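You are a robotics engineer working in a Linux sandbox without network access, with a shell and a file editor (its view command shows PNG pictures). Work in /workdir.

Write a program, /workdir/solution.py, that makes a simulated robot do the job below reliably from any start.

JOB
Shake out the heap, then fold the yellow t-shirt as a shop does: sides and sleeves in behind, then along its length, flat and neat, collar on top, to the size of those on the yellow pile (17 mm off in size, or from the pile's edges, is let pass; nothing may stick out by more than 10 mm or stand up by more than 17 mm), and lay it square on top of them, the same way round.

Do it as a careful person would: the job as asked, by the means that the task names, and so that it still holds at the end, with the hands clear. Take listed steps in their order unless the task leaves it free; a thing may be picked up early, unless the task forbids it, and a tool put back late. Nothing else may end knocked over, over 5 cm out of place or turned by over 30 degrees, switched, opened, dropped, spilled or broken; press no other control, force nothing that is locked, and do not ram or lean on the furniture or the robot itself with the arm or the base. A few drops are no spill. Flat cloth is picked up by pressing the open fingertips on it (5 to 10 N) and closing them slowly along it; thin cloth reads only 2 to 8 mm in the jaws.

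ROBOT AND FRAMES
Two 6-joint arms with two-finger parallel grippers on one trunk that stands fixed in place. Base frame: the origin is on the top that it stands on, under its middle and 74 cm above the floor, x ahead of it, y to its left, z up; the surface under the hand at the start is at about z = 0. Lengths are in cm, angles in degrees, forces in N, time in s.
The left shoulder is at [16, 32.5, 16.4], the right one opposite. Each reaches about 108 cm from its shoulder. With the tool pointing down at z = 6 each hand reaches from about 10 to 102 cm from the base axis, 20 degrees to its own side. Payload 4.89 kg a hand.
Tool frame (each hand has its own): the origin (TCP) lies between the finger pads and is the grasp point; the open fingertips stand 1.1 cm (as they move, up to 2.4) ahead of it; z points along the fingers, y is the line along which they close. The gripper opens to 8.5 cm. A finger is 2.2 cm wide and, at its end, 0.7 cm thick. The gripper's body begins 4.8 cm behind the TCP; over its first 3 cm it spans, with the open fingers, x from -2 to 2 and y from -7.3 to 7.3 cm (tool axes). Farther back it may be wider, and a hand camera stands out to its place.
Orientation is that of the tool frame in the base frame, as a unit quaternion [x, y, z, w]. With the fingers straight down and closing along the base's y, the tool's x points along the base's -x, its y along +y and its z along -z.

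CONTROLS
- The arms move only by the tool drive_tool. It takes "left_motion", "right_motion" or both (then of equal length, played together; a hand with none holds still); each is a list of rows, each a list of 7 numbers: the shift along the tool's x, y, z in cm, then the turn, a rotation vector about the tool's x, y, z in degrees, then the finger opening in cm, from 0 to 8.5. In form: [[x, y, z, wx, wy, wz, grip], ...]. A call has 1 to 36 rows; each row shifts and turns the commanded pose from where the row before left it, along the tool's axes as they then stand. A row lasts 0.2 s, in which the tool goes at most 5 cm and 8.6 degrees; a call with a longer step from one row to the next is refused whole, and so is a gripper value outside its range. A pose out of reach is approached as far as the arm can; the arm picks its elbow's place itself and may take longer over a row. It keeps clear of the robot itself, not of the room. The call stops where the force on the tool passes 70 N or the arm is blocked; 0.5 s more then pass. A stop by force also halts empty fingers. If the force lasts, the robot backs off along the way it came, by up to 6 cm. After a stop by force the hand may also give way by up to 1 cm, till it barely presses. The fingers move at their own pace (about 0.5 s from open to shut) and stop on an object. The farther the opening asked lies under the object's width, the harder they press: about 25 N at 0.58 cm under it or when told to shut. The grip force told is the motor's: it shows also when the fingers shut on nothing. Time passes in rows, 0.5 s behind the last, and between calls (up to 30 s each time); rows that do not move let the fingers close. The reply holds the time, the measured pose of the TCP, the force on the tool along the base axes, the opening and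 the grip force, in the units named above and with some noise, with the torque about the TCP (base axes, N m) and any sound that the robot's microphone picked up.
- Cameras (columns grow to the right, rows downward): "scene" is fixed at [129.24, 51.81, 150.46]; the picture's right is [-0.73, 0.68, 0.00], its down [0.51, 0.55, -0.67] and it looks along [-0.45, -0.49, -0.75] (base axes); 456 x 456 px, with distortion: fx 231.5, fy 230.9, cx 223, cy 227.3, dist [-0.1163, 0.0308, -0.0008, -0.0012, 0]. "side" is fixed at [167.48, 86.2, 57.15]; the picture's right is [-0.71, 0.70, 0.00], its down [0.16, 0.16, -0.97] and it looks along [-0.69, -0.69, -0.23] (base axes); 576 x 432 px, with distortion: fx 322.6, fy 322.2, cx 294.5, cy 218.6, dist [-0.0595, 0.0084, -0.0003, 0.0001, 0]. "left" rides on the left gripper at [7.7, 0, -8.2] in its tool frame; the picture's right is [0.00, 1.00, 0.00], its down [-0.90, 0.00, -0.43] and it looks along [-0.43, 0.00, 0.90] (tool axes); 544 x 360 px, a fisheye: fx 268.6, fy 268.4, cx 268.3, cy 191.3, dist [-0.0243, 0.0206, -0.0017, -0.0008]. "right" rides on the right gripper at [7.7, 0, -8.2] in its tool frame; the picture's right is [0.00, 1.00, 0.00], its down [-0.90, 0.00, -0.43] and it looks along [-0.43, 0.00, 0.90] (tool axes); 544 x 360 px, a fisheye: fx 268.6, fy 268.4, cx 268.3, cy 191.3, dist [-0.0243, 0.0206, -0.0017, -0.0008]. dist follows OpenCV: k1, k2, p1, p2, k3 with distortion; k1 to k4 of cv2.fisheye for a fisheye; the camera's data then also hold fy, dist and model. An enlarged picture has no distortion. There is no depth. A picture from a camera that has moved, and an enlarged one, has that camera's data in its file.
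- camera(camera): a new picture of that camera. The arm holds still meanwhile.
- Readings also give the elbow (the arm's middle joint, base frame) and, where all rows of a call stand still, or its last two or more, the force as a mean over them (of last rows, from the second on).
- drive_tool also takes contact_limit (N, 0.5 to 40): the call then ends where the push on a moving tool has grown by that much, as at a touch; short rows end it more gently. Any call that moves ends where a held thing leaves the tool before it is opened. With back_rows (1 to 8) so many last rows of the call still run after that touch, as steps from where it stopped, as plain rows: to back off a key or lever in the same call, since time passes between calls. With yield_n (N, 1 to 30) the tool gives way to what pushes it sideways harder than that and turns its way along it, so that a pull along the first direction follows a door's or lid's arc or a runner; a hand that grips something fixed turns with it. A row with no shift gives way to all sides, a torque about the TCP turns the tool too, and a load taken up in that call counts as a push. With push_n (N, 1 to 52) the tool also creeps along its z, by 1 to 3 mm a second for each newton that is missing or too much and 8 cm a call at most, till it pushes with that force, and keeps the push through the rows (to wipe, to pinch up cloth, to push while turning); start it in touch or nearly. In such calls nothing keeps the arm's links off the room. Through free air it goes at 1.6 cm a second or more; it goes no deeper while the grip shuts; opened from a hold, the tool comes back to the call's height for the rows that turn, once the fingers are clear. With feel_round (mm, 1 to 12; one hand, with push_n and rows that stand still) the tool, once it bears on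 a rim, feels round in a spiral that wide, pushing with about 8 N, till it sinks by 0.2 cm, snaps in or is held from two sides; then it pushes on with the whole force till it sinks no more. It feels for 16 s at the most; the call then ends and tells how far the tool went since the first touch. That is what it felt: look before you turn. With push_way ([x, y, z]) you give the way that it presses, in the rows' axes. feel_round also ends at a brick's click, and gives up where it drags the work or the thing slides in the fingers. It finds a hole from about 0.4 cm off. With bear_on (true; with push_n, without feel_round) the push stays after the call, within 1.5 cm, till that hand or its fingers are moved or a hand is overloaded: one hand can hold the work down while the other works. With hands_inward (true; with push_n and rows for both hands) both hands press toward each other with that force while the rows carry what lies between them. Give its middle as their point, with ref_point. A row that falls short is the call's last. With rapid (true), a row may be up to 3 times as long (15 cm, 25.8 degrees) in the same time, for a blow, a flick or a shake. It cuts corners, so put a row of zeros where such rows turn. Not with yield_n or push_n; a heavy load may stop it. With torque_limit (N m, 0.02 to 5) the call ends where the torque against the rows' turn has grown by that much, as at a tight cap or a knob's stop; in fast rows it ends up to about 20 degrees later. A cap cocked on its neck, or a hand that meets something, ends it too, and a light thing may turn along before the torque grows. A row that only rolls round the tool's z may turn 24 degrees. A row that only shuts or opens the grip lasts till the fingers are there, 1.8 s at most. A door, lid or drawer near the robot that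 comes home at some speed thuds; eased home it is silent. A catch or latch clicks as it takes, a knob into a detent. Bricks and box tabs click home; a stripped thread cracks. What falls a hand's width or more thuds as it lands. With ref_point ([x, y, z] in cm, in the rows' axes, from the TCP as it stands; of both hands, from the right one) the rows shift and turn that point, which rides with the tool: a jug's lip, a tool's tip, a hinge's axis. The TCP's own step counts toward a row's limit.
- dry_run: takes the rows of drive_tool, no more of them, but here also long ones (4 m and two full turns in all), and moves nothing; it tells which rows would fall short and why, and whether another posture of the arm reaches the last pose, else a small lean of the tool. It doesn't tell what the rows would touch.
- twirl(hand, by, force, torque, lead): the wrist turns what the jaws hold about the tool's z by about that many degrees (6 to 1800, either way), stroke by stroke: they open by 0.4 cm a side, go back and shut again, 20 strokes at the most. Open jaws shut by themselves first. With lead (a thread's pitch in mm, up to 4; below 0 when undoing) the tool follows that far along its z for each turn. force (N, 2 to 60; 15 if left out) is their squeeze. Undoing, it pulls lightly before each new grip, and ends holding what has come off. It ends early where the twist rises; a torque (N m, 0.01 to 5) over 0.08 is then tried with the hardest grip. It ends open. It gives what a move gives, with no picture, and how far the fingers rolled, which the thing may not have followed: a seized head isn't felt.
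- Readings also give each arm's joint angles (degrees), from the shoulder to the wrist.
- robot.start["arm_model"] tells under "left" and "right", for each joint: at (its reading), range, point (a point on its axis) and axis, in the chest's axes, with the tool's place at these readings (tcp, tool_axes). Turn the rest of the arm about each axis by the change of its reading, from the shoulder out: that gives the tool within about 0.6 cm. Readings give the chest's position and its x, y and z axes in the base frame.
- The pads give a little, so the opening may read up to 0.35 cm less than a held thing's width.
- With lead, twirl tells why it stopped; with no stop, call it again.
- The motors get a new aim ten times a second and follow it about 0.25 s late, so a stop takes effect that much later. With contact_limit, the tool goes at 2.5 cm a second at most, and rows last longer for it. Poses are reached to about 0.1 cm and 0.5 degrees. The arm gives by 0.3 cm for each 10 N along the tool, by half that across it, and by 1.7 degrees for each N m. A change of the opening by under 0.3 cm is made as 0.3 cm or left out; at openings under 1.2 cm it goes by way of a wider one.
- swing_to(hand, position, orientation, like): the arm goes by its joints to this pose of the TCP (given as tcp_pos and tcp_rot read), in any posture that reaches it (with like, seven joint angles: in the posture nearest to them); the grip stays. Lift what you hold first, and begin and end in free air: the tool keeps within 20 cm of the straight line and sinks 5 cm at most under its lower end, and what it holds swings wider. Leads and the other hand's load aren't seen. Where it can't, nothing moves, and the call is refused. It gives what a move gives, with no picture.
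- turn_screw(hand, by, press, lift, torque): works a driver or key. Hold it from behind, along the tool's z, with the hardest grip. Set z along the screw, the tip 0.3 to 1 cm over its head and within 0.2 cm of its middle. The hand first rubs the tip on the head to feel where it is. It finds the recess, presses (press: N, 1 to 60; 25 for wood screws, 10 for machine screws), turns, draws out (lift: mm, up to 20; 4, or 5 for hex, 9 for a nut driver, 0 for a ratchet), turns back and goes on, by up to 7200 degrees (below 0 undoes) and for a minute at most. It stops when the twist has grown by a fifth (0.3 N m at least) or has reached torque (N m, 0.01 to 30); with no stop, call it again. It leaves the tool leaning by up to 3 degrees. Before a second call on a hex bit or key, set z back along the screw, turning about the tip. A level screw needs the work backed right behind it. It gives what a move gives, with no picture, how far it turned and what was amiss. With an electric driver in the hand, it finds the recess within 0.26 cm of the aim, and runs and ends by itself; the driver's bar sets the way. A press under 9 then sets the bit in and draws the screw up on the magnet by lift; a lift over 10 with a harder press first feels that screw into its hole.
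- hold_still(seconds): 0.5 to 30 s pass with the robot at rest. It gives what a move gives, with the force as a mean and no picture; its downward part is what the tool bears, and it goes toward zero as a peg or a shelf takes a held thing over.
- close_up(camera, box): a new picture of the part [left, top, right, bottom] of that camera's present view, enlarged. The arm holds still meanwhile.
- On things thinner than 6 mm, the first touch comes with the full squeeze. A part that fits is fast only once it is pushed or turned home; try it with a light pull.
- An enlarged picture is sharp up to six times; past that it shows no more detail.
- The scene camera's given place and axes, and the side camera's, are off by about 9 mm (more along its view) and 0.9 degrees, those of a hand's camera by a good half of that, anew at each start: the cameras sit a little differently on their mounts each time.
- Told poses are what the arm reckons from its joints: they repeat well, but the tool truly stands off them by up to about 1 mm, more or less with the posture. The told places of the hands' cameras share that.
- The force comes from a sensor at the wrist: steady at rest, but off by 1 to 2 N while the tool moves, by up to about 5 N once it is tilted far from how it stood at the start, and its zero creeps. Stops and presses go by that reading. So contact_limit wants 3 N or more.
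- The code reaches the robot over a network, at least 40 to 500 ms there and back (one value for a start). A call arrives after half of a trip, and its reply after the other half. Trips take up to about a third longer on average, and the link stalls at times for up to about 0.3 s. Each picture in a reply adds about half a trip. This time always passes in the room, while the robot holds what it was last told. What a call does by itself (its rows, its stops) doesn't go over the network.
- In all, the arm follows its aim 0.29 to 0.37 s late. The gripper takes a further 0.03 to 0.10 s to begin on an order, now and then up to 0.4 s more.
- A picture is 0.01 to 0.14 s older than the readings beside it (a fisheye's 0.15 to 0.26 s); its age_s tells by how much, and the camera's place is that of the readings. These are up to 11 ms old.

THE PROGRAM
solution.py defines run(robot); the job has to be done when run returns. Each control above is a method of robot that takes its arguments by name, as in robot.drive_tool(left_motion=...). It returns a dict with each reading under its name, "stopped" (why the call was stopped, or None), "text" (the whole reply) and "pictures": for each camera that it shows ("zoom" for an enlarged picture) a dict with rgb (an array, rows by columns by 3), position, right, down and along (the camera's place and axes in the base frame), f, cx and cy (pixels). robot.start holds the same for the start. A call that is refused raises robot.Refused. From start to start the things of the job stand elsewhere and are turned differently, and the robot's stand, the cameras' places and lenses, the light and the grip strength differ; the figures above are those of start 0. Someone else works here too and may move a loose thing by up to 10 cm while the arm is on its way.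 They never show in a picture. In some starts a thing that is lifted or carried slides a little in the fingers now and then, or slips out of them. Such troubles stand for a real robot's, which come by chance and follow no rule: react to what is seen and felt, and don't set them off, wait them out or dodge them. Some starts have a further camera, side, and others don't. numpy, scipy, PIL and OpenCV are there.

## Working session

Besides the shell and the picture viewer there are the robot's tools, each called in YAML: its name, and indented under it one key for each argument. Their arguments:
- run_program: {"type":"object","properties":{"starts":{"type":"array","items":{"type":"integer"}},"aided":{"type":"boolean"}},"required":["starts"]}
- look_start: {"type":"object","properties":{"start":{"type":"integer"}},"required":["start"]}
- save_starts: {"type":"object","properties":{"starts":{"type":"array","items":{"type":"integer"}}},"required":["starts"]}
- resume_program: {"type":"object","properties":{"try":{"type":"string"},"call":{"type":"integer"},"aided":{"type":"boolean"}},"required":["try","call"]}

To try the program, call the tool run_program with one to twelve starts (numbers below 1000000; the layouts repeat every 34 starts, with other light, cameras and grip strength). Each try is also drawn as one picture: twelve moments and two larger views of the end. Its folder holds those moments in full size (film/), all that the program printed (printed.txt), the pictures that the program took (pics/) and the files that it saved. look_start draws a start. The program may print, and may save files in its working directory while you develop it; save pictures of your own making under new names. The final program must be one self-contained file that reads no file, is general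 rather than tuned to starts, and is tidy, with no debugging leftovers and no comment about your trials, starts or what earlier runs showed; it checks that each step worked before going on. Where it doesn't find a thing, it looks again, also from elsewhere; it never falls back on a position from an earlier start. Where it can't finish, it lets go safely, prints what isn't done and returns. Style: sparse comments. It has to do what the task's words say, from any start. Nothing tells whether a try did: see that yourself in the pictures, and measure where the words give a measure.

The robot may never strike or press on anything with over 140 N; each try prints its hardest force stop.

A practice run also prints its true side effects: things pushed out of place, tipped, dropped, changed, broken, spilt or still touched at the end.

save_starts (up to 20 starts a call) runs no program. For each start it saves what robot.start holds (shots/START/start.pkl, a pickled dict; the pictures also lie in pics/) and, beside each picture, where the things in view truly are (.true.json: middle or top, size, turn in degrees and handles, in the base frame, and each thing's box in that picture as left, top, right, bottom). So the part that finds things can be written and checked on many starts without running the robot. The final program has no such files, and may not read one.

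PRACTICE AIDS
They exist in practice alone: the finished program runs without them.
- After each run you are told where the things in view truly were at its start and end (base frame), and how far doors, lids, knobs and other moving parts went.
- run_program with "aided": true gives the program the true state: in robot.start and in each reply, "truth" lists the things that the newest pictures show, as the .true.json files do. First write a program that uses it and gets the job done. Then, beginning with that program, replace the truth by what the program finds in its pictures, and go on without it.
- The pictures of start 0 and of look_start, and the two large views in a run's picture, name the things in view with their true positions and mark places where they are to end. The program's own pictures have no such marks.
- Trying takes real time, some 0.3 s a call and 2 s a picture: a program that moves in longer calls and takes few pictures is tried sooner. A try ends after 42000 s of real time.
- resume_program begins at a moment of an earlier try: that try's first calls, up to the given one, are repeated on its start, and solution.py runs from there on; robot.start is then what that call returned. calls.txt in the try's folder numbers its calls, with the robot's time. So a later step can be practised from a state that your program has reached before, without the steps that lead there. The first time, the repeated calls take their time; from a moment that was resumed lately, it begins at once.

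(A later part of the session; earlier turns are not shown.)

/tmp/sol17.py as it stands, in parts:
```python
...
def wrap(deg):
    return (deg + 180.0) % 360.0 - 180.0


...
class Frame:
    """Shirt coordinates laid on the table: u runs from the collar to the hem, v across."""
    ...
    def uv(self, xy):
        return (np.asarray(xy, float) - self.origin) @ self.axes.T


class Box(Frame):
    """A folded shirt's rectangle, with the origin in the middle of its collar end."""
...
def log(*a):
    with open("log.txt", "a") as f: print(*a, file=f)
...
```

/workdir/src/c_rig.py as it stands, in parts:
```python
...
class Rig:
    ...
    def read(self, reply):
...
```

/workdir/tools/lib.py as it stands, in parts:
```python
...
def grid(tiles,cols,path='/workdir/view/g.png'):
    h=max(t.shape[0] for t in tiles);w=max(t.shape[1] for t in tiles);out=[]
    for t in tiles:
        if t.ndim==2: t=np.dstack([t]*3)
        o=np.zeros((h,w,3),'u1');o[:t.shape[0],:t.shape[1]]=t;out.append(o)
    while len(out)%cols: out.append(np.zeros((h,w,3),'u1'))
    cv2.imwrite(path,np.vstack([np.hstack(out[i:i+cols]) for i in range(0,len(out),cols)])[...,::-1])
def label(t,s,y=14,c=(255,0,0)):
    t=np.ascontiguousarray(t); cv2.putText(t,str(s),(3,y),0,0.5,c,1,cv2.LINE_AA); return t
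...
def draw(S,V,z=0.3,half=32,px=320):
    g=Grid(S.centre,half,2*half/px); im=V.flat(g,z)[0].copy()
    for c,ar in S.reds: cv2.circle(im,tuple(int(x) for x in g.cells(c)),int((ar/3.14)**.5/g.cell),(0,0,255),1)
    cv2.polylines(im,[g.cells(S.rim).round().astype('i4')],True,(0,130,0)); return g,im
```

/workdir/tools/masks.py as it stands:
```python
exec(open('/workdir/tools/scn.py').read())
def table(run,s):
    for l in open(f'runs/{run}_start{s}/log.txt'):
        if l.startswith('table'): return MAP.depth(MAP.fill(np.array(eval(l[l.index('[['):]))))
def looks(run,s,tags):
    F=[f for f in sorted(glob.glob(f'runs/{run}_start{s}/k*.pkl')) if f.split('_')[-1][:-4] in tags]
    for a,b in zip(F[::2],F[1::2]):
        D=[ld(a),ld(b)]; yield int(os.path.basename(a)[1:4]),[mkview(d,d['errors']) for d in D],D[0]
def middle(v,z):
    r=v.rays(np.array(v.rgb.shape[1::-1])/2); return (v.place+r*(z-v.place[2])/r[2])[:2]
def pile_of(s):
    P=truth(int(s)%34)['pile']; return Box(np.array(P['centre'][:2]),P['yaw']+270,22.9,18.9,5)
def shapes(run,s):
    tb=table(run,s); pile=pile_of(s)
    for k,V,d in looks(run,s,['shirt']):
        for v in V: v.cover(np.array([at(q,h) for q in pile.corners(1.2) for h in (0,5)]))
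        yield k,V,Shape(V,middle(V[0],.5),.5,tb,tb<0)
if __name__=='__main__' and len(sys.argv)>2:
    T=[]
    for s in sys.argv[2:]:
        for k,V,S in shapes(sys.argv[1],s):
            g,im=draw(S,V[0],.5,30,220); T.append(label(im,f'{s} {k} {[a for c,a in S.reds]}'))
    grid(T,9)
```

```bash
cd /workdir; cat > /tmp/skew.py <<'E'
import sys; ARGS=sys.argv[1:]; sys.argv=sys.argv[:1]
exec(open('/workdir/tools/scn.py').read())
for run in ARGS:
  for d in sorted(glob.glob(f'/workdir/runs/{run}_start*')):
    s=int(d.split('start')[1]); t=open(d+'/log.txt').read()
    m=list(re.finditer(r'\nstack \[ *([-\d.]+) +([-\d.]+) *\] \[ *([-\d.e+]+) +([-\d.e+]+) +([-\d.e+]+) *\] [\d.]+ (\[\[\[.*?\]\]\]) (\[\[.*\]\])',t))
    if not m: continue
    m=m[-1]; F=Frame((float(m[1]),float(m[2])),float(m[3]))
    a=re.findall(r'\n +\d+ \w+ (\[\[.*?\]\]) (\[.*?\]) ',t[:m.start()])[-1]; b=re.findall(r'\n +\d+ final (\[\[.*?\]\]) (\[.*?\]) ',t[m.end():])
    if not b: continue
    p=re.findall(r'\npile \[ *([-\d.]+) +([-\d.]+) *\] \[ *([-\d.]+) +([-\d.]+) +([-\d.]+)',t)[-1]; p=list(map(float,p)); P=Box(np.array(p[:2]),*p[2:])
    A=F.uv(np.r_[np.array(eval(a[0]))[:,:2],[eval(a[1])[:2]]]); B=P.uv(np.r_[np.array(eval(b[0][0]))[:,:2],[eval(b[0][1])[:2]]])
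    o=np.argsort(B[:2,1]); A[:2]=A[o]; B[:2]=B[o]
    mv=re.findall(r'\n(pinched|moved) t=[\d.]+ real=\d+ l:(\[.*?\]) F\[.*?\] w([\d.]+) r:(\[.*?\]) F\[.*?\] w([\d.]+)',t[m.end():])
    pin=np.array(eval(m[6]))[0]; side=np.sign(F.uv(pin[0,:2])[1])
    top=re.findall(r'\ntop covered.*?jut ([\d.]+) print (\[.*?\]|None)',t)[-1]
    print(run,'%2d'%s,'W%.1f'%float(m[5]),'side%+d'%side,'turn %4.0f'%wrap(P.angle+180-F.angle),'table hem v',(-A[:2,1]).round(1),'neck %.1f'%-A[4,1],'| pile hem v',B[:2,1].round(1),'u',B[:2,0].round(1),'neck',B[4].round(1),'w',mv[0][2],mv[0][4],'jut',top[0],top[1])
E
python /tmp/skew.py 014 015 016 017
```

```text
Traceback (most recent call last):
  File "/tmp/skew.py", line 16, in <module>
    top=re.findall(r'\ntop covered.*?jut ([\d.]+) print (\[.*?\]|None)',t)[-1]
        ~~~~~~~~~~~~~~~~~~~~~~~~~~~~~~~~~~~~~~~~~~~~~~~~~~~~~~~~~~~~~~~~~~^^^^
IndexError: list index out of range
```

```bash
cd /workdir; sed -i "s/top=re.findall(\(.*\),t)\[-1\]/top=([('?','?')]+re.findall(\1,t))[-1]/" /tmp/skew.py; python /tmp/skew.py 013 014 015 016 017
```

```text
013 11 W18.0 side+1 turn    6 table hem v [-2.2  1.4] neck 0.8 | pile hem v [1.  2.7] u [-3.  -3.5] neck [1.7 0.8] w 0.36 0.49 jut ? ?
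013 14 W20.2 side+1 turn   23 table hem v [-2.6  5.9] neck 0.6 | pile hem v [-1.5  5.8] u [3.1 1.9] neck [ 23.  -18.3] w 0.47 0.4 jut ? ?
013 16 W17.6 side+1 turn  -20 table hem v [-1.3  3.2] neck -0.2 | pile hem v [-9.7  7.8] u [0.8 3.2] neck [-0.2  3.8] w 0.69 0.69 jut ? ?
013 17 W17.6 side+1 turn   48 table hem v [-2.1  6. ] neck 1.0 | pile hem v [-0.7  1.2] u [-3.5 -3.4] neck [0.7 0.8] w 0.4 0.59 jut ? ?
013 19 W18.4 side+1 turn  -15 table hem v [-2.   3.8] neck 0.3 | pile hem v [-3.6  4.4] u [4.5 5.4] neck [40.  -6.1] w 0.43 0.59 jut ? ?
013  2 W18.3 side+1 turn   16 table hem v [-2.   2.6] neck 0.1 | pile hem v [-12.2   2.1] u [9.  2.9] neck [14.  11.5] w 0.29 0.8 jut ? ?
013 29 W20.1 side+1 turn   53 table hem v [-2.8  3.8] neck 0.0 | pile hem v [-2.6  3.3] u [1.4 3.4] neck [11.2 10.2] w 0.53 0.37 jut ? ?
013  7 W17.4 side-1 turn  -37 table hem v [-1.   2.2] neck 1.9 | pile hem v [-8.1  3.2] u [-4.8 -4. ] neck [3.5 1.8] w 0.35 0.26 jut ? ?
013  9 W18.3 side+1 turn   59 table hem v [-1.9  2.7] neck 0.1 | pile hem v [-5.9  4.2] u [3.5 3.4] neck [ 0.3 -0. ] w 0.73 0.84 jut ? ?
014 10 W19.1 side-1 turn   17 table hem v [-4.7  4.3] neck 1.9 | pile hem v [-5.9  3.7] u [1.3 1. ] neck [5.9 7. ] w 0.64 0.36 jut ? ?
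014 14 W18.0 side-1 turn  180 table hem v [ 2.7 -3.2] neck 0.8 | pile hem v [-2.8  3.1] u [2.3 1.9] neck [ 0.6 -0.4] w 0.68 0.8 jut ? ?
014 17 W18.2 side+1 turn   42 table hem v [-4.2  4.8] neck 1.4 | pile hem v [-3.5  8.3] u [3.6 5.9] neck [3.6 4. ] w 0.78 0.84 jut ? ?
014  2 W18.6 side-1 turn  180 table hem v [ 2.7 -2.2] neck 0.2 | pile hem v [-2.7  2.2] u [-0.3  2. ] neck [0.4 0. ] w 0.68 0.72 jut ? ?
014 29 W18.7 side-1 turn  180 table hem v [ 3.8 -3.1] neck -1.9 | pile hem v [-3.   2.7] u [3.4 3. ] neck [0.8 1.8] w 0.81 0.59 jut ? ?
014  4 W18.7 side+1 turn  -59 table hem v [-2.5  2.9] neck 1.3 | pile hem v [-3.5  4.4] u [6.2 7.4] neck [4.4 1.8] w 0.79 0.84 jut ? ?
014  7 W19.0 side-1 turn   36 table hem v [-2.8  3. ] neck 0.6 | pile hem v [-2.7  3.6] u [1.6 3.8] neck [1.1 0.7] w 0.67 0.83 jut ? ?
015  1 W19.1 side-1 turn  -73 table hem v [-4.3  4.2] neck 1.5 | pile hem v [-5.8  6.2] u [4.4 5.1] neck [ 1.8 -0.3] w 0.73 0.92 jut 0.93 [-0.33  0.66]
015 13 W19.6 side+1 turn   88 table hem v [-5.1  3.8] neck -0.1 | pile hem v [-8.1  6.6] u [2.7 2.8] neck [-0.1 -0.7] w 0.76 0.76 jut 1.59 [-1.65 -0.97]
015 14 W18.4 side+1 turn   33 table hem v [-2.   7.4] neck 0.9 | pile hem v [-5.2  6. ] u [5.8 4.1] neck [ 1.9 -0.4] w 0.8 0.87 jut 1.44 [-0.28 -0.96]
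015 19 W18.2 side+1 turn    4 table hem v [-2.5  2.7] neck 0.4 | pile hem v [-3.4  3.5] u [1.5 5.5] neck [0.5 0.3] w 0.79 0.85 jut 0.38 [-2.58 -0.97]
015  2 W17.5 side+1 turn    5 table hem v [-2.7  1.9] neck 1.3 | pile hem v [-4.7  3.1] u [3.7 3.8] neck [1.8 2. ] w 0.8 0.8 jut 0.51 [-0.04  1.76]
015 22 W19.3 side-1 turn -102 table hem v [-3.6  3. ] neck -1.3 | pile hem v [-6.5  4.7] u [0.7 1.6] neck [-0.1 -2.2] w 0.8 0.84 jut 1.90 [-1.49 -1.8 ]
015  3 W18.9 side+1 turn   94 table hem v [-0.5  3.5] neck 1.0 | pile hem v [-3.7  7.8] u [2.4 1.8] neck [0.3 0.6] w 0.79 0.89 jut 1.67 [-1.04 -0.55]
015  4 W19.2 side+1 turn  137 table hem v [-3.5  4.6] neck 0.7 | pile hem v [-3.6 11.4] u [2.8 2.5] neck [0.2 1. ] w 0.79 0.72 jut 2.65 [-1.52 -0.87]
015  5 W19.3 side-1 turn  -96 table hem v [-5.2  3.7] neck -1.4 | pile hem v [-8.5  4. ] u [2.5 4.1] neck [ 0.7 -1. ] w 0.85 0.79 jut 1.35 [-0.89 -0.33]
015  9 W20.0 side+1 turn   64 table hem v [-0.9  5.1] neck 0.3 | pile hem v [-3.5  6.2] u [2.2 3.2] neck [ 0.4 -0. ] w 0.81 0.81 jut 1.02 [-0.82 -1.17]
016  0 W18.7 side+1 turn  100 table hem v [-2.4  4.3] neck -1.2 | pile hem v [-5.1  7.7] u [2.  1.9] neck [ 1.2 -1.4] w 0.84 0.87 jut 0.94 [-1.34 -1.33]
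016  1 W18.0 side-1 turn  -76 table hem v [-3.1  2.7] neck 0.1 | pile hem v [-5.2  3.1] u [3.6 4.8] neck [ 0.9 -0.7] w 0.77 0.79 jut 0.62 [-0.9  -0.14]
016 11 W18.3 side+1 turn   10 table hem v [-3.   4.5] neck 0.9 | pile hem v [-3.7  4.5] u [6.  4.7] neck [ 2.7 -0.1] w 1.04 0.92 jut 1.76 [0.85 0.55]
016 19 W17.2 side+1 turn    8 table hem v [-0.5  3.1] neck 0.1 | pile hem v [-3.  4.] u [2.  4.1] neck [ 0.5 -0.4] w 0.85 0.88 jut 0.36 [-1.74 -0.9 ]
016  2 W18.4 side+1 turn  -11 table hem v [-2.3  3.7] neck -0.5 | pile hem v [-5.3  3.1] u [4.3 5.4] neck [ 0.7 -1.2] w 0.76 0.76 jut 1.14 [-1.18 -1.39]
016 25 W18.4 side+1 turn   19 table hem v [-1.8  2.7] neck -1.3 | pile hem v [-4.5  3.9] u [2.6 3.7] neck [ 1.5 -2.6] w 0.85 0.82 jut 1.96 [-0.66 -2.36]
016 26 W18.5 side-1 turn  -80 table hem v [-2.4  4. ] neck 0.6 | pile hem v [-2.7  7.5] u [3.9 4.4] neck [0.4 1.2] w 0.84 0.8 jut 0.92 [-1.36  0.43]
016  5 W18.1 side-1 turn  -97 table hem v [-2.8  2. ] neck -0.0 | pile hem v [-4.5  4. ] u [2.9 3.8] neck [ 0.7 -1.1] w 0.72 0.85 jut 1.32 [-1.96 -0.72]
016  9 W18.2 side+1 turn   66 table hem v [-3.5  4.1] neck -1.1 | pile hem v [-4.4  5.1] u [3.8 4.5] neck [ 0.8 -1.2] w 0.73 0.76 jut 0.88 [-0.57 -1.69]
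017 11 W18.8 side+1 turn    4 table hem v [-3.4  5. ] neck -0.2 | pile hem v [-5.1  5.6] u [4.1 5.3] neck [ 1.4 -2.1] w 0.92 0.85 jut 1.57 [-1.26 -1.54]
017 14 W18.4 side+1 turn   16 table hem v [-5.   2.9] neck -0.9 | pile hem v [-5.8  3.6] u [4.8 5.5] neck [ 1.5 -2. ] w 0.84 0.72 jut 1.27 [-1.01 -1.21]
017 15 W18.4 side+1 turn   41 table hem v [-4.4  5.9] neck -0.6 | pile hem v [-6.3  3.8] u [4.6 6.6] neck [ 0.7 -1.2] w 0.69 0.72 jut 1.24 [-2.2  -0.81]
017 19 W17.6 side+1 turn    7 table hem v [-2.5  3. ] neck 0.8 | pile hem v [-3.9  5.4] u [2.5 2.5] neck [-0.4  0.4] w 0.88 0.85 jut 0.62 [-2.65 -0.04]
017 20 W17.5 side+1 turn   41 table hem v [-1.8  2.4] neck 0.5 | pile hem v [-5.7  3.4] u [5.6 4.6] neck [ 0.8 -0.1] w 0.77 0.79 jut 0.87 [-0.95 -0.42]
017 25 W18.9 side+1 turn   12 table hem v [-3.3  4.1] neck 0.5 | pile hem v [-6.1  3.2] u [5.  6.2] neck [ 0.7 -0.3] w 0.88 0.75 jut 1.41 [-1.53 -0.62]
017 28 W19.5 side+1 turn   63 table hem v [-9.5  6.4] neck -0.5 | pile hem v [-10.2   8.5] u [6.3 3.7] neck [ 1.  -1.4] w 0.84 0.8 jut 2.21 [-1.54 -0.95]
017  4 W18.3 side+1 turn  116 table hem v [-3.2  4.3] neck -0.3 | pile hem v [-5.5  9.6] u [4.3 4.2] neck [0.4 0.1] w 0.79 0.72 jut 3.48 [-1.41  0.42]
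017  8 W18.6 side-1 turn  -73 table hem v [-7.1  3.2] neck -0.4 | pile hem v [-6.7  5.6] u [5.5 3.2] neck [ 0.8 -1.2] w 0.84 0.76 jut 0.79 [-1.3  -0.51]
```

```bash
cd /workdir; export OMP_NUM_THREADS=1; cat > /tmp/seq.py <<'E'
import sys; ARGS=sys.argv[1:]; sys.argv=sys.argv[:1]
exec(open('/workdir/tools/masks.py').read())
log=lambda *a:None
run=ARGS[0]; T=[]
for a in ARGS[1:]:
    s,_,n=a.partition(':'); n=int(n or 6); row=[]
    for k,V,S in itertools.islice(shapes(run,s),n):
        g,im=draw(S,V[0],.5,32,310); row.append(label(im,f'{s} k{k} {S.centre.round()}'))
    T+=row+[row[0]*0]*(-len(row)%6)
grid(T,6)
E
python /tmp/seq.py 017 12 7 32 8; for s in 12 7 32; do echo == $s; grep -E "^(shape|hem |plan|gap|AGAIN|set down|   tucked|   armp)" runs/017_start$s/log.txt | cut -c1-90; done
```

```text
== 12
shape [ 4. 16.] area 284 cut 0.0 red []
hem [ -2.1 -20.6] 87.4 miss 1.39 red side 0.0
plan line 0.3 (0, 0) lay [-53.   9.] -135 1 pinch [[[-6.3, 19.1, 2.5, -225.0, 10.6, -10.6,
shape [-33.9  23.5] area 542 cut 0.0 red [([-40.8, 23.0], np.float64(24.1))]
hem [-59.9  49. ] 319.5 miss 0.96 red side -9.442660616865647
plan tips 42.7 (0, 0) lay [-48.  39.] 120 -1 pinch [[[-17.3, 33.0, 2.4, -143.1, -8.0, -6.0
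gap 50.9
shape [-42.4  32.8] area 804 cut 0.0 red [([-50.1, 29.6], np.float64(24.2))]
hem [-72.6  28.5] 8.2 miss 0.75 red side -1.6540414583539147
   armpits [np.float64(46.9), np.float64(0.0)]
plan tips 52.0 (0, 60) lay [-51.  37.] 120 -1 pinch [[[-65.0, 30.6, 2.4, -15.6, 0.0, 0.0, 
gap 43.5
shape [-41.3  29.3] area 940 cut 0.0 red [([-46.5, 39.1], np.float64(23.7))]
hem [-59.7  51.8] 308.4 miss 0.16 red side 4.670084895341083
   tucked 6.7 top 12.6 reach 25.4 -23.8
   armpits [np.float64(21.2), np.float64(20.9)]
plan tips 46.9 (30, 0) lay [-46.  42.] 120 -1 pinch [[[-29.4, 52.7, 2.5, -78.0, 4.1, -19.6
gap 51.3
== 7
shape [11.  18.1] area 292 cut 0.0 red []
hem [-25.7   9.4] 7.0 miss 1.39 red side 0.0
plan tips 22.8 (180, 240) lay [11.  3.] 165 -1 pinch [[[9.2, 27.4, 2.4, 90.0, -0.0, -30.0,
AGAIN the shirt slipped out of a hand
set down [ True False] [[63.5, 16.4, 47.3, 74.7, 2.4, 9.9, 0.0], [50.1, -33.1, 47.5, -105.
shape [44.   0.9] area 508 cut 0.0 red [([38.0, 1.8], np.float64(16.5))]
hem [14.1 22.8] 313.3 miss 0.94 red side 1.9219663890320349
plan tips 7.6 (0, 0) lay [13.  1.] 150 -1 pinch [[[61.0, 12.0, 2.4, -133.2, 6.8, 7.3, 0.0]
gap 50.1
shape [23.9 -5. ] area 920 cut 0.0 red [([19.7, -11.7], np.float64(10.6))]
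hem [ 3.  14.9] 315.3 miss 0.78 red side -7.755000765615774
   armpits [np.float64(21.4), np.float64(35.1)]
plan tips 11.3 (0, 300) lay [19.  6.] 165 -1 pinch [[[43.5, -4.1, 2.4, -160.2, 9.4, 3.4, 0
gap 49.3
shape [30.2  4. ] area 1009 cut 0.0 red []
hem [ 4.2 15.4] 336.1 miss 0.26 red side 0.0
   tucked 7.7 top 9.7 reach 23.2 -23.1
   armpits [np.float64(18.2), np.float64(21.4)]
plan hem 40.4 (180, 0) lay [ 15. -27.] -120 1 pinch [[[49.3, 10.7, 2.4, 65.4, 4.2, 9.1, 0.
gap 30.2
shape [ 24.  -19.4] area 1215 cut 0.108 red []
shape [ 23.9 -19.2] area 1219 cut 0.11 red []
hem [ 19.9 -43.3] 80.6 miss 0.88 red side 0.0
plan tips 14.1 (300, 90) lay [13. -6.] -150 -1 pinch [[[14.6, 0.6, 2.4, 221.6, 7.5, 6.6, 0
gap 50.7
== 32
shape [14.6  9.7] area 288 cut 0.0 red []
hem [45.4 30.2] 220.8 miss 1.39 red side 0.0
plan tips 75.6 (300, 0) lay [14. -2.] -120 -1 pinch [[[8.3, 18.4, 2.5, 241.3, -7.2, -13.2,
gap 49.3
shape [20.9  9.3] area 970 cut 0.091 red [([14.4, -2.2], np.float64(8.7))]
shape [21.1  9.3] area 961 cut 0.123 red [([14.5, -1.9], np.float64(8.8))]
hem [  5.3 -15. ] 57.2 miss 0.21 red side -1.4652635457421936
   tucked 7.5 top 13.4 reach 23.1 -24.0
   armpits [np.float64(20.7), np.float64(20.9)]
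plan hem 234.6 (180, 0) lay [30. -1.] -75 1 pinch [[[16.5, 28.1, 2.5, 147.3, 16.8, -10.8, 
gap 31.4
shape [26.6 14.2] area 1254 cut 0.0 red []
hem [17.9 37. ] 286.9 miss 0.27 red side 0.0
   tucked 8.0 top 1.3 reach 23.1 -18.8
   armpits [np.float64(18.0), np.float64(21.4)]
plan hem 216.5 (0, 180) lay [30. -1.] -75 -1 pinch [[[16.8, -8.3, 2.4, 20.0, 0.0, 0.0, 0.0
AGAIN the shirt slipped out of a hand
set down [ True False] [[1.7, 40.3, 46.3, 15.0, -51.0, -10.4, 0.0], [32.0, 46.2, 46.3, 15.
shape [12.6 17.1] area 529 cut 0.0 red []
hem [ -6.6 -14. ] 59.5 miss 0.9 red side 0.0
plan tips 88.2 (30, 0) lay [14. -2.] -120 -1 pinch [[[-4.2, 22.5, 2.5, 12.3, -24.4, -5.3, 
gap 44.5
shape [16.   8.9] area 987 cut 0.153 red [([13.3, 10.4], np.float64(25.6))]
shape [16.   9.1] area 984 cut 0.159 red [([13.4, 10.5], np.float64(26.3))]
hem [  8.1 -18.4] 73.5 miss 0.72 red side 1.5638998845681547
   armpits [np.float64(36.8), np.float64(22.3)]
plan tips 97.8 (330, 0) lay [14. -2.] -120 -1 pinch [[[-9.0, 11.6, 2.5, 338.5, -18.6, 7.3,
gap 47.3
```

View /workdir/view/g.png

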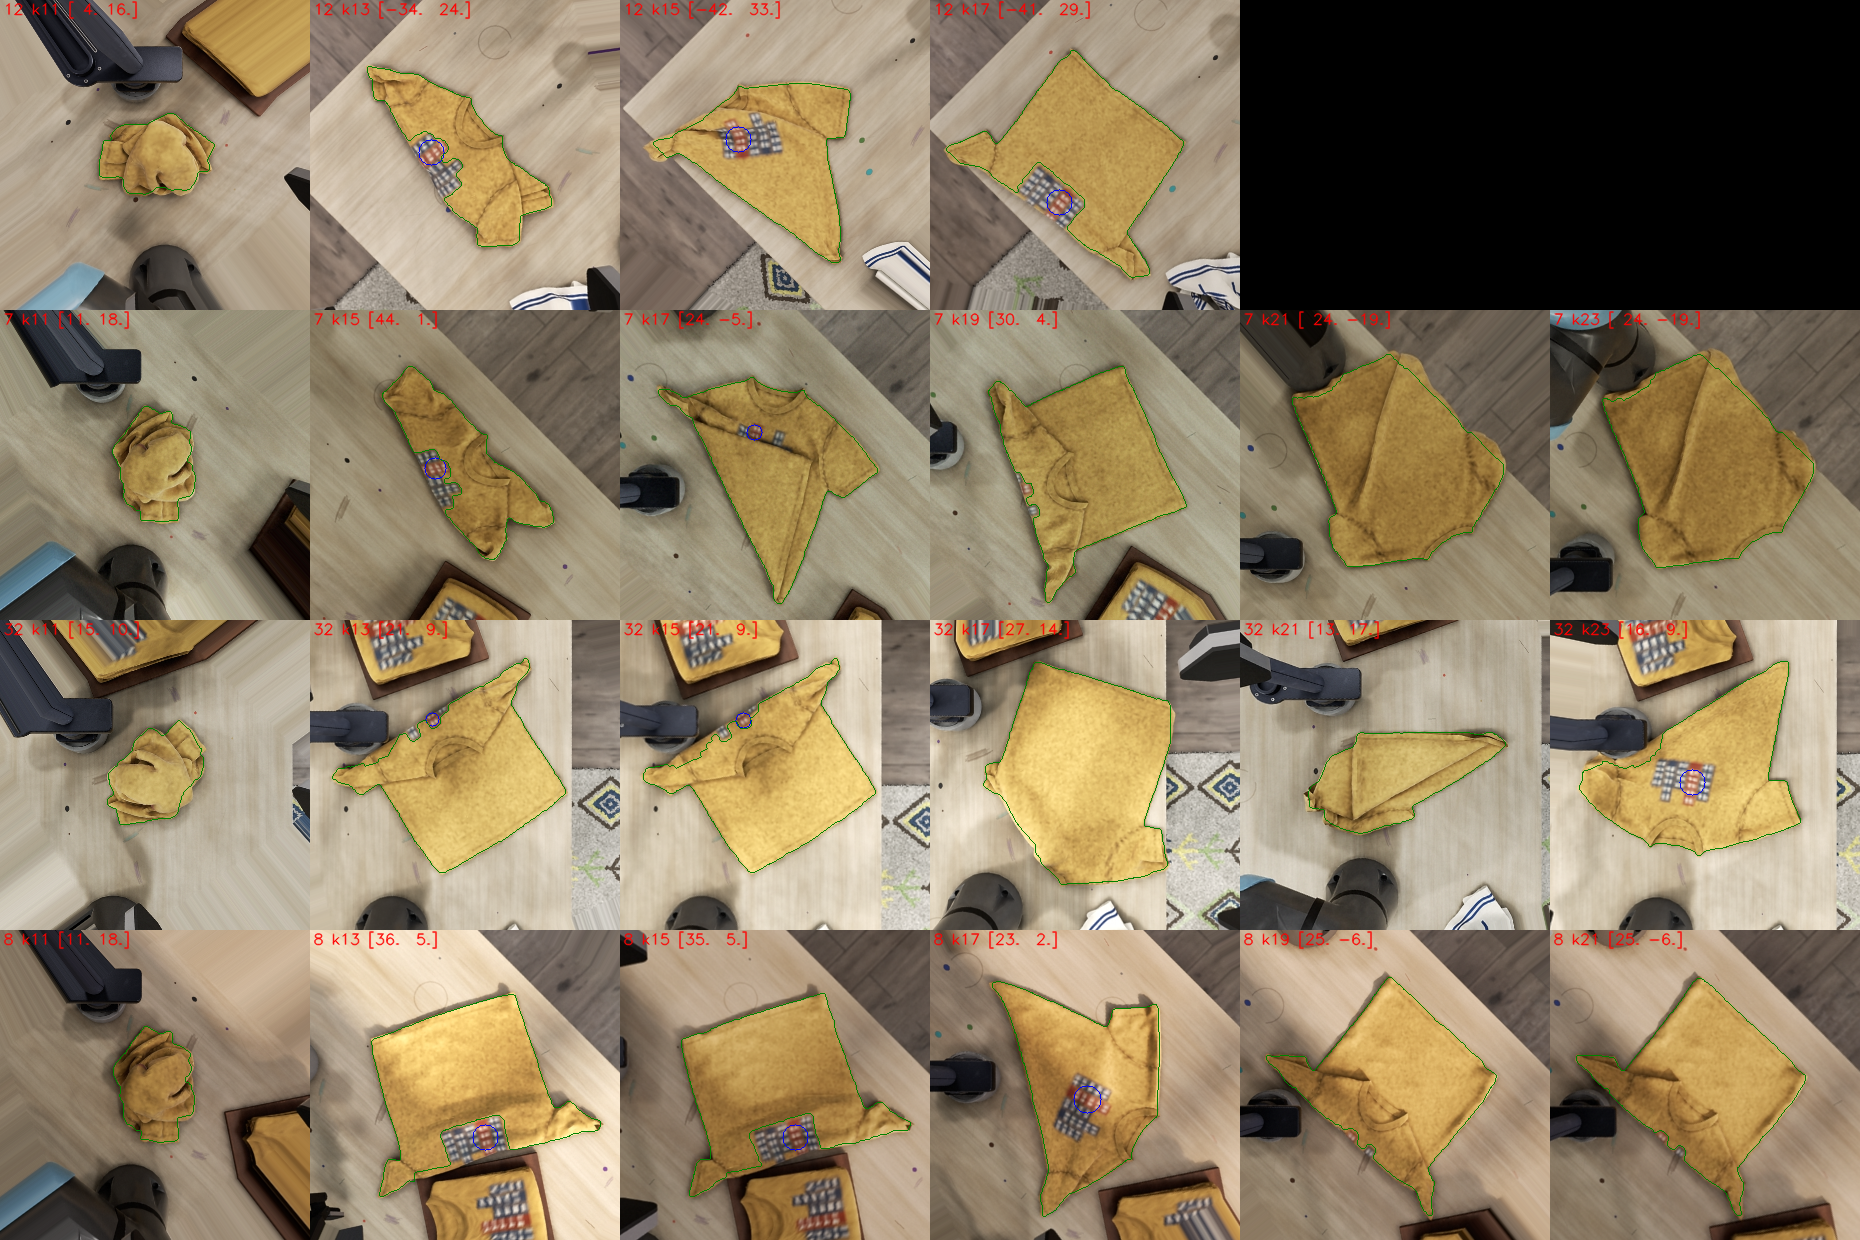

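```bash
cd /workdir; for s in 8 7 4 12; do echo == $s; grep -E -A2 "^layout" runs/017_start$s/log.txt | cut -c1-700; done; grep -E "^(hem |plan|   tucked|   armp|table)" runs/017_start8/log.txt | cut -c1-160; echo; sed -n '/^plan hem/,/^plan tips/p' runs/017_start7/log.txt | cut -c1-250; echo;  sed -n '/^plan tips/,/^set down/p' runs/017_start19/log.txt | head -14 | cut -c1-330
```

```text
== 8
layout False 120.0 {1: (np.float64(9.26568382293614), 6.0, 0.0), -1: (np.float64(0.6379816914697857), 6.0, 0.0)} 
  folding {1: [([23.0, -22.0], -120, 1, 37.4), ([15.0, -29.0], -120, 1, 57.3)], -1: [([15.0, -24.0], -120, -1, 56.4)]} 
  opening [([11.0, 3.0], 165, -1, 13.9), ([14.0, 1.0], 135, -1, 16.3), ([11.0, -8.0], -165, -1, 19.5), ([33.0, 16.0], 75, 1, 21.1), ([33.0, 16.0], 75, -1, 21.7), ([9.0, -4.0], 165, -1, 21.9), ([41.0, 19.0], 75, 1, 22.3), ([36.0, 7.0], 60, 1, 40.0), ([38.0, -17.0], -60, 1, 67.8), ([34.0, 7.0], 60, -1, 77.4)] 
== 7
layout False 120.0 {1: (np.float64(8.019776613395985), 6.0, 0.0), -1: (np.float64(1.6454065978235144), 6.0, 0.0)} 
  folding {1: [([15.0, -27.0], -120, 1, 37.9), ([20.0, -21.0], -105, 1, 38.9), ([25.0, 14.0], 90, 1, 41.1), ([18.0, 21.0], 105, 1, 43.4)], -1: [([27.0, -19.0], -90, -1, 37.0), ([25.0, 14.0], 90, -1, 38.2), ([18.0, -22.0], -120, -1, 51.6), ([18.0, 19.0], 120, -1, 56.6)]} 
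  opening [([11.0, 3.0], 165, -1, 3.8), ([13.0, 1.0], 150, -1, 4.9), ([41.0, 14.0], 60, 1, 8.1), ([19.0, 6.0], 165, -1, 8.1), ([13.0, -6.0], -150, -1, 8.2), ([12.0, -2.0], 135, -1, 9.2), ([11.0, -8.0], -165, -1, 9.8), ([8.0, 1.0], -150, -1, 10.4), ([35.0, 22.0], 90, 1, 11.2), ([30.0, 17.0], 90, 1, 20.1)] 
== 4
layout False 120.0 {1: (np.float64(11.66952157118815), 6.0, 0.0), -1: (np.float64(6.255042574939642), 6.0, 0.0)} 
  folding {1: [([59.0, 17.0], 30, 1, 29.6), ([20.0, -21.0], -105, 1, 39.9), ([28.0, 19.0], 90, 1, 80.1)], -1: [([25.0, -17.0], -90, -1, 41.6), ([18.0, -19.0], -120, -1, 51.1)]} 
  opening [([36.0, 19.0], 75, 1, 7.2), ([11.0, 3.0], 165, -1, 9.5), ([11.0, 1.0], 150, -1, 10.3), ([11.0, -6.0], -165, -1, 11.6), ([32.0, 22.0], 90, -1, 12.3), ([12.0, -2.0], 135, -1, 14.9), ([34.0, 21.0], 105, -1, 15.8), ([43.0, 21.0], 75, 1, 34.5), ([36.0, -11.0], -75, 1, 36.9), ([34.0, 4.0], 60, 1, 55.8)] 
== 12
layout True 300.0 {1: (np.float64(2.5927739505665754), 6.0, 0.0), -1: (np.float64(3.28151398043351), 6.0, 0.0)} 
  folding {1: [([-14.0, 6.0], -45, 1, 54.3), ([-13.0, 10.0], -30, 1, 57.1), ([-16.0, 8.0], -30, 1, 58.8), ([-16.0, 13.0], -30, 1, 60.3), ([-18.0, 10.0], -30, 1, 63.7)], -1: []} 
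  opening [([-48.0, 39.0], 120, -1, 32.6), ([-51.0, 37.0], 120, -1, 32.9), ([-46.0, 42.0], 120, -1, 34.0), ([-43.0, 44.0], 120, -1, 39.1), ([-21.0, 6.0], -30, 1, 40.7), ([-53.0, 36.0], 135, -1, 44.3), ([-51.0, 38.0], 135, -1, 44.5), ([-21.0, 17.0], -15, 1, 45.2), ([-26.0, 27.0], 60, -1, 47.2), ([-53.0, 41.0], 135, -1, 48.7)] 
table 218.21777115657363 [[6.0, -60.0], [90.0, 25.0], [33.0, 81.0], [-51.0, -4.0]]
hem [-25.9   9.4] 367.1 miss 1.4 red side 0.0
plan tips 38.2 (180, 90) lay [41. 19.] 75 1 pinch [[[9.2, 7.6, 2.4, 255.4, 1.3, 4.8, 0.0], [15.5, 28.1, 2.3, 345.4, 38.7, -10.1, 0.0]]]
hem [44.1 31.9] 251.7 miss 0.19 red side 2.9664529630061276
   tucked 7.3 top 11.6 reach 24.6 -23.4
   armpits [np.float64(19.0), np.float64(18.8)]
plan tips 20.3 (180, 0) lay [11.  3.] 165 -1 pinch [[[19.4, 25.5, 2.4, 123.3, 5.5, -8.4, 0.0], [44.6, -12.9, 2.4, 123.3, 5.5, -8.4, 0.0]]]
hem [-6.1  0.9] 0.7 miss 0.72 red side 1.7762671117102022
   armpits [np.float64(35.6), np.float64(20.3)]
plan tips 24.4 (180, 0) lay [14.  1.] 135 -1 pinch [[[15.2, 26.5, 2.5, 118.2, 11.8, -22.0, 0.0], [36.6, -13.4, 2.4, 118.2, 4.7, -8.8, 0.0]]]
hem [ 5.3 15. ] 312.7 miss 0.21 red side 0.0
   tucked 8.8 top 12.5 reach 22.8 -24.2
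   armpits [np.float64(18.8), np.float64(20.0)]
plan hem 43.5 (180, 0) lay [ 23. -22.] -120 1 pinch [[[44.0, -6.6, 2.4, 44.1, 7.2, 7.0, 0.0], [24.0, -26.0, 2.4, 44.1, 7.2, 7.0, 0.0]]]
hem [44.1 14.3] 239.9 miss 0.07 red side 0.0
   tucked 1.4 top 0.9 reach 19.9 -20.8
hem fold 21.6 [[[28.6, -29.5, 2.5, -27.0, 13.4, -6.8, 0.0], [14.6, -22.4, 2.2, -27.0, -40.1, 20.4, 0.0]]] [[45.6, 3.9, 4.2, -27.0, 29.3, 24.4, 0.0], [32.5, 10.0

plan hem 40.4 (180, 0) lay [ 15. -27.] -120 1 pinch [[[49.3, 10.7, 2.4, 65.4, 4.2, 9.1, 0.0], [37.5, -15.1, 2.4, 65.4, -4.2, -9.1, 0.0]]]
press [0.7 1.2] t=267.5 real=4262 l:[49.35, 10.68, 2.71] F[-0.3, 0.5, 0.8] w2.72 r:[37.51, -15.09, 2.7] F[-0.2, 0.7, 0.9] w2.62 stopped in row 2 (right hand): the force on the tool changed by as much as was asked; the commanded pose now lies on the r
press [6.  8.6] t=268.6 real=4290 l:[49.37, 10.67, 2.66] F[-1.2, 0.3, 6.1] w2.75 r:[37.52, -15.09, 2.66] F[-1.2, 0.5, 8.3] w2.69 
pinched t=270.3 real=4338 l:[49.32, 10.73, 2.73] F[-0.1, 1.6, 5.1] w0.26 r:[37.55, -15.05, 2.66] F[-8.4, -3.5, 34.1] w0.26 
moved t=275.4 real=4568 l:[50.03, 8.13, 47.07] F[0.7, 0.2, -0.6] w0.26 r:[27.4, 20.02, 47.98] F[0.2, 0.5, -0.3] w0.26 
stretched t=278.1 real=4669 l:[52.15, 6.59, 47.27] F[-2.4, 1.9, -0.5] w0.26 r:[24.84, 21.51, 47.43] F[2.9, -1.1, -0.6] w0.26 stopped in row 1 (left hand): the force on the tool changed by as much as was asked; the commanded pose now lies on the row's
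gap 30.2
moved t=284.2 real=4835 l:[28.74, -34.29, 3.4] F[-1.5, 1.3, -0.1] w0.26 r:[1.69, -18.53, 3.6] F[1.2, -0.1, 0.0] w0.26 
released t=286.5 real=4904 l:[26.82, -37.91, 8.21] F[-0.3, 0.4, -0.6] w1.44 r:[-0.61, -22.31, 8.22] F[-0.6, 0.1, -0.3] w1.34 
    21 shirt [[25.1, -44.5, -4.8], [3.1, -33.2, 1.2], [14.7, -2.0, 0.1], [41.4, -23.4, 0.1]] [34.6, -3.7, 0.3] 0.85 2.8 real=5193
    22 shirt [[25.1, -44.5, -4.8], [3.1, -33.2, 1.2], [14.7, -2.0, 0.1], [41.4, -23.4, 0.1]] [34.6, -3.7, 0.3] 0.85 2.8 real=5481
shape [ 24.  -19.4] area 1215 cut 0.108 red []
    23 shirt [[25.1, -44.5, -4.8], [3.1, -33.2, 1.2], [14.7, -2.0, 0.1], [41.4, -23.4, 0.1]] [34.6, -3.7, 0.3] 0.85 2.8 real=5728
    24 shirt [[25.1, -44.5, -4.8], [3.1, -33.2, 1.2], [14.7, -2.0, 0.1], [41.4, -23.4, 0.1]] [34.6, -3.7, 0.3] 0.85 2.8 real=5865
shape [ 23.9 -19.2] area 1219 cut 0.11 red []
hem [ 19.9 -43.3] 80.6 miss 0.88 red side 0.0
plan tips 14.1 (300, 90) lay [13. -6.] -150 -1 pinch [[[14.6, 0.6, 2.4, 221.6, 7.5, 6.6, 0.0], [23.6, -41.1, 2.5, 191.6, 24.5, 5.0, 0.0]]]

plan tips 6.9 (180, 0) lay [19. 34.] 120 -1 pinch [[[39.3, -1.9, 2.4, 120.9, -5.1, 8.6, 0.0], [50.3, -20.3, 2.4, 120.9, 5.1, -8.6, 0.0]]]
press [7.1 5.5] t=90.1 real=503 l:[39.28, -1.99, 2.75] F[0.0, 1.0, 7.6] w3.01 r:[50.28, -20.29, 2.62] F[-1.2, 0.0, 6.0] w2.95 
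pinched t=91.7 real=554 l:[39.26, -2.05, 2.83] F[-0.8, -1.0, 10.3] w0.43 r:[50.32, -20.32, 2.68] F[-1.0, 1.2, 7.6] w0.4 
moved t=95.7 real=645 l:[50.88, -1.4, 47.32] F[0.1, -0.4, -0.1] w0.36 r:[33.84, -11.75, 47.4] F[-0.6, -0.7, -0.8] w0.32 
stretched t=103.2 real=763 l:[64.52, 6.41, 47.34] F[-3.0, -2.5, 0.3] w0.36 r:[20.18, -19.56, 47.39] F[3.5, 1.0, -0.7] w0.32 stopped in row 4 (left hand): the force on the tool changed by as much as was asked; the commanded pose now lies on the row's line, as far along as the tool got
gap 49.9
moved t=104.3 real=781 l:[63.27, 5.83, 47.37] F[-0.5, -1.5, -0.1] w0.36 r:[21.38, -18.87, 47.51] F[0.5, 0.2, -1.0] w0.32 
shaken t=106.5 real=825 l:[63.12, 5.76, 47.36] F[-1.5, -0.7, 0.8] w0.36 r:[21.31, -18.81, 47.45] F[-0.2, -0.3, -0.9] w0.32 
moved t=111.7 real=1157 l:[43.95, 39.55, 8.81] F[0.1, -1.7, 0.9] w0.36 r:[3.46, 13.06, 10.74] F[1.2, -0.1, -0.3] w0.32 
moved t=112.7 real=1232 l:[43.99, 39.49, 8.68] F[0.0, -1.8, 1.2] w0.36 r:[3.49, 13.03, 10.76] F[1.2, -0.1, -0.3] w0.32 
moved t=113.8 real=1288 l:[43.99, 39.48, 8.69] F[0.1, -2.0, 1.2] w0.36 r:[3.49, 13.03, 10.76] F[1.0, -0.2, -0.4] w0.32 
moved t=114.8 real=1337 l:[44.04, 39.55, 8.7] F[-0.1, -1.8, 1.1] w0.36 r:[3.49, 13.03, 10.76] F[1.1, 0.0, -0.2] w0.32 
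AGAIN the arms were stopped on their way
set down [False  True] [[44.0, 39.6, 8.7, 29.9, -3.9, 26.7, 0.0], [3.5, 13.0, 10.8, 29.7, -5.6, 5.6, 0.0]] [ 51. -21.] -45
```

View /workdir/runs/017_start7/film.png

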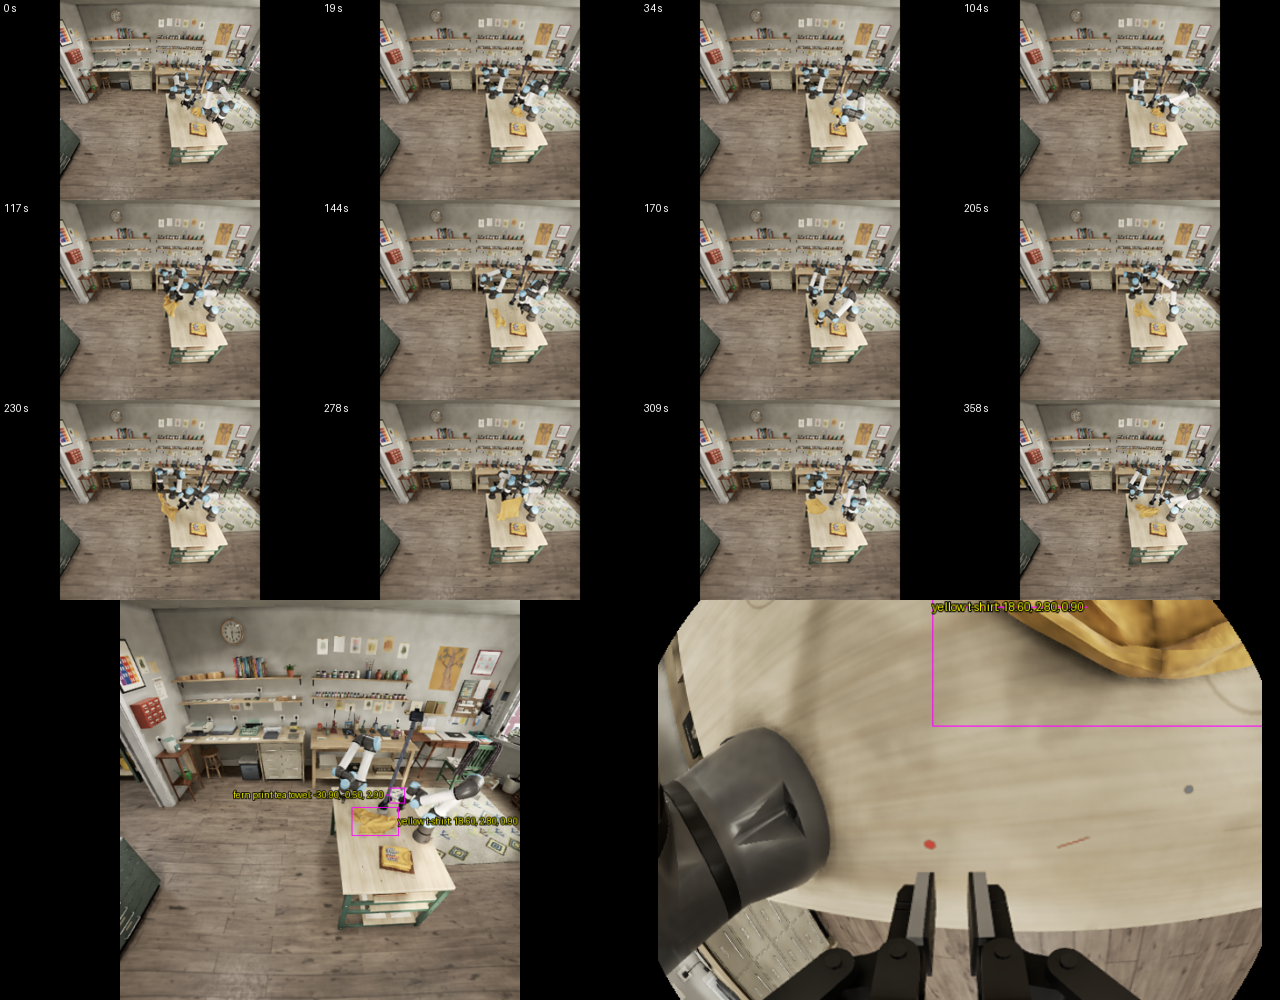

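```bash
cd /workdir; ls runs/017_start7/film; sed -n '78,100p' runs/017_start7/calls.txt | cut -c1-200
```

```text
00_0s.png
01_19s.png
02_34s.png
03_104s.png
04_117s.png
05_144s.png
06_170s.png
07_205s.png
08_230s.png
09_278s.png
10_309s.png
11_358s.png
78 254.2 s drive_tool
79 255.5 s hold_still
80 255.8 s close_up
81 263.9 s drive_tool
82 267.5 s drive_tool
83 268.6 s drive_tool
84 270.3 s drive_tool
85 275.4 s drive_tool
86 278.1 s drive_tool
87 284.2 s drive_tool
88 286.5 s drive_tool
89 292.1 s drive_tool
90 293.4 s hold_still
91 293.7 s close_up
92 298.2 s drive_tool
93 299.4 s hold_still
94 299.8 s close_up
95 302.4 s drive_tool
96 303.7 s hold_still
97 304.0 s close_up
98 307.4 s drive_tool
99 308.8 s hold_still
100 309.1 s close_up
```

```bash
cd /workdir; ls; wc -l src/*.py; cat tools/build.sh; cat exp/v17.py
```

```text
exp
old
pics
runs
shots
solution.py
src
start0
tools
view
    48 src/a_head.py
    82 src/b_kin.py
   182 src/c_rig.py
   179 src/d_view.py
    40 src/dev.py
   189 src/e_hands.py
   141 src/f_scene.py
   148 src/g_paths.py
   285 src/h_places.py
   291 src/i_eyes.py
   162 src/j_hands.py
   333 src/k_job.py
  2080 total
#!/bin/bash
cd /workdir; cat $(ls src/[a-y]_*.py) src/dev.py "$@" > solution.py
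LIMIT[0] = 5500
```

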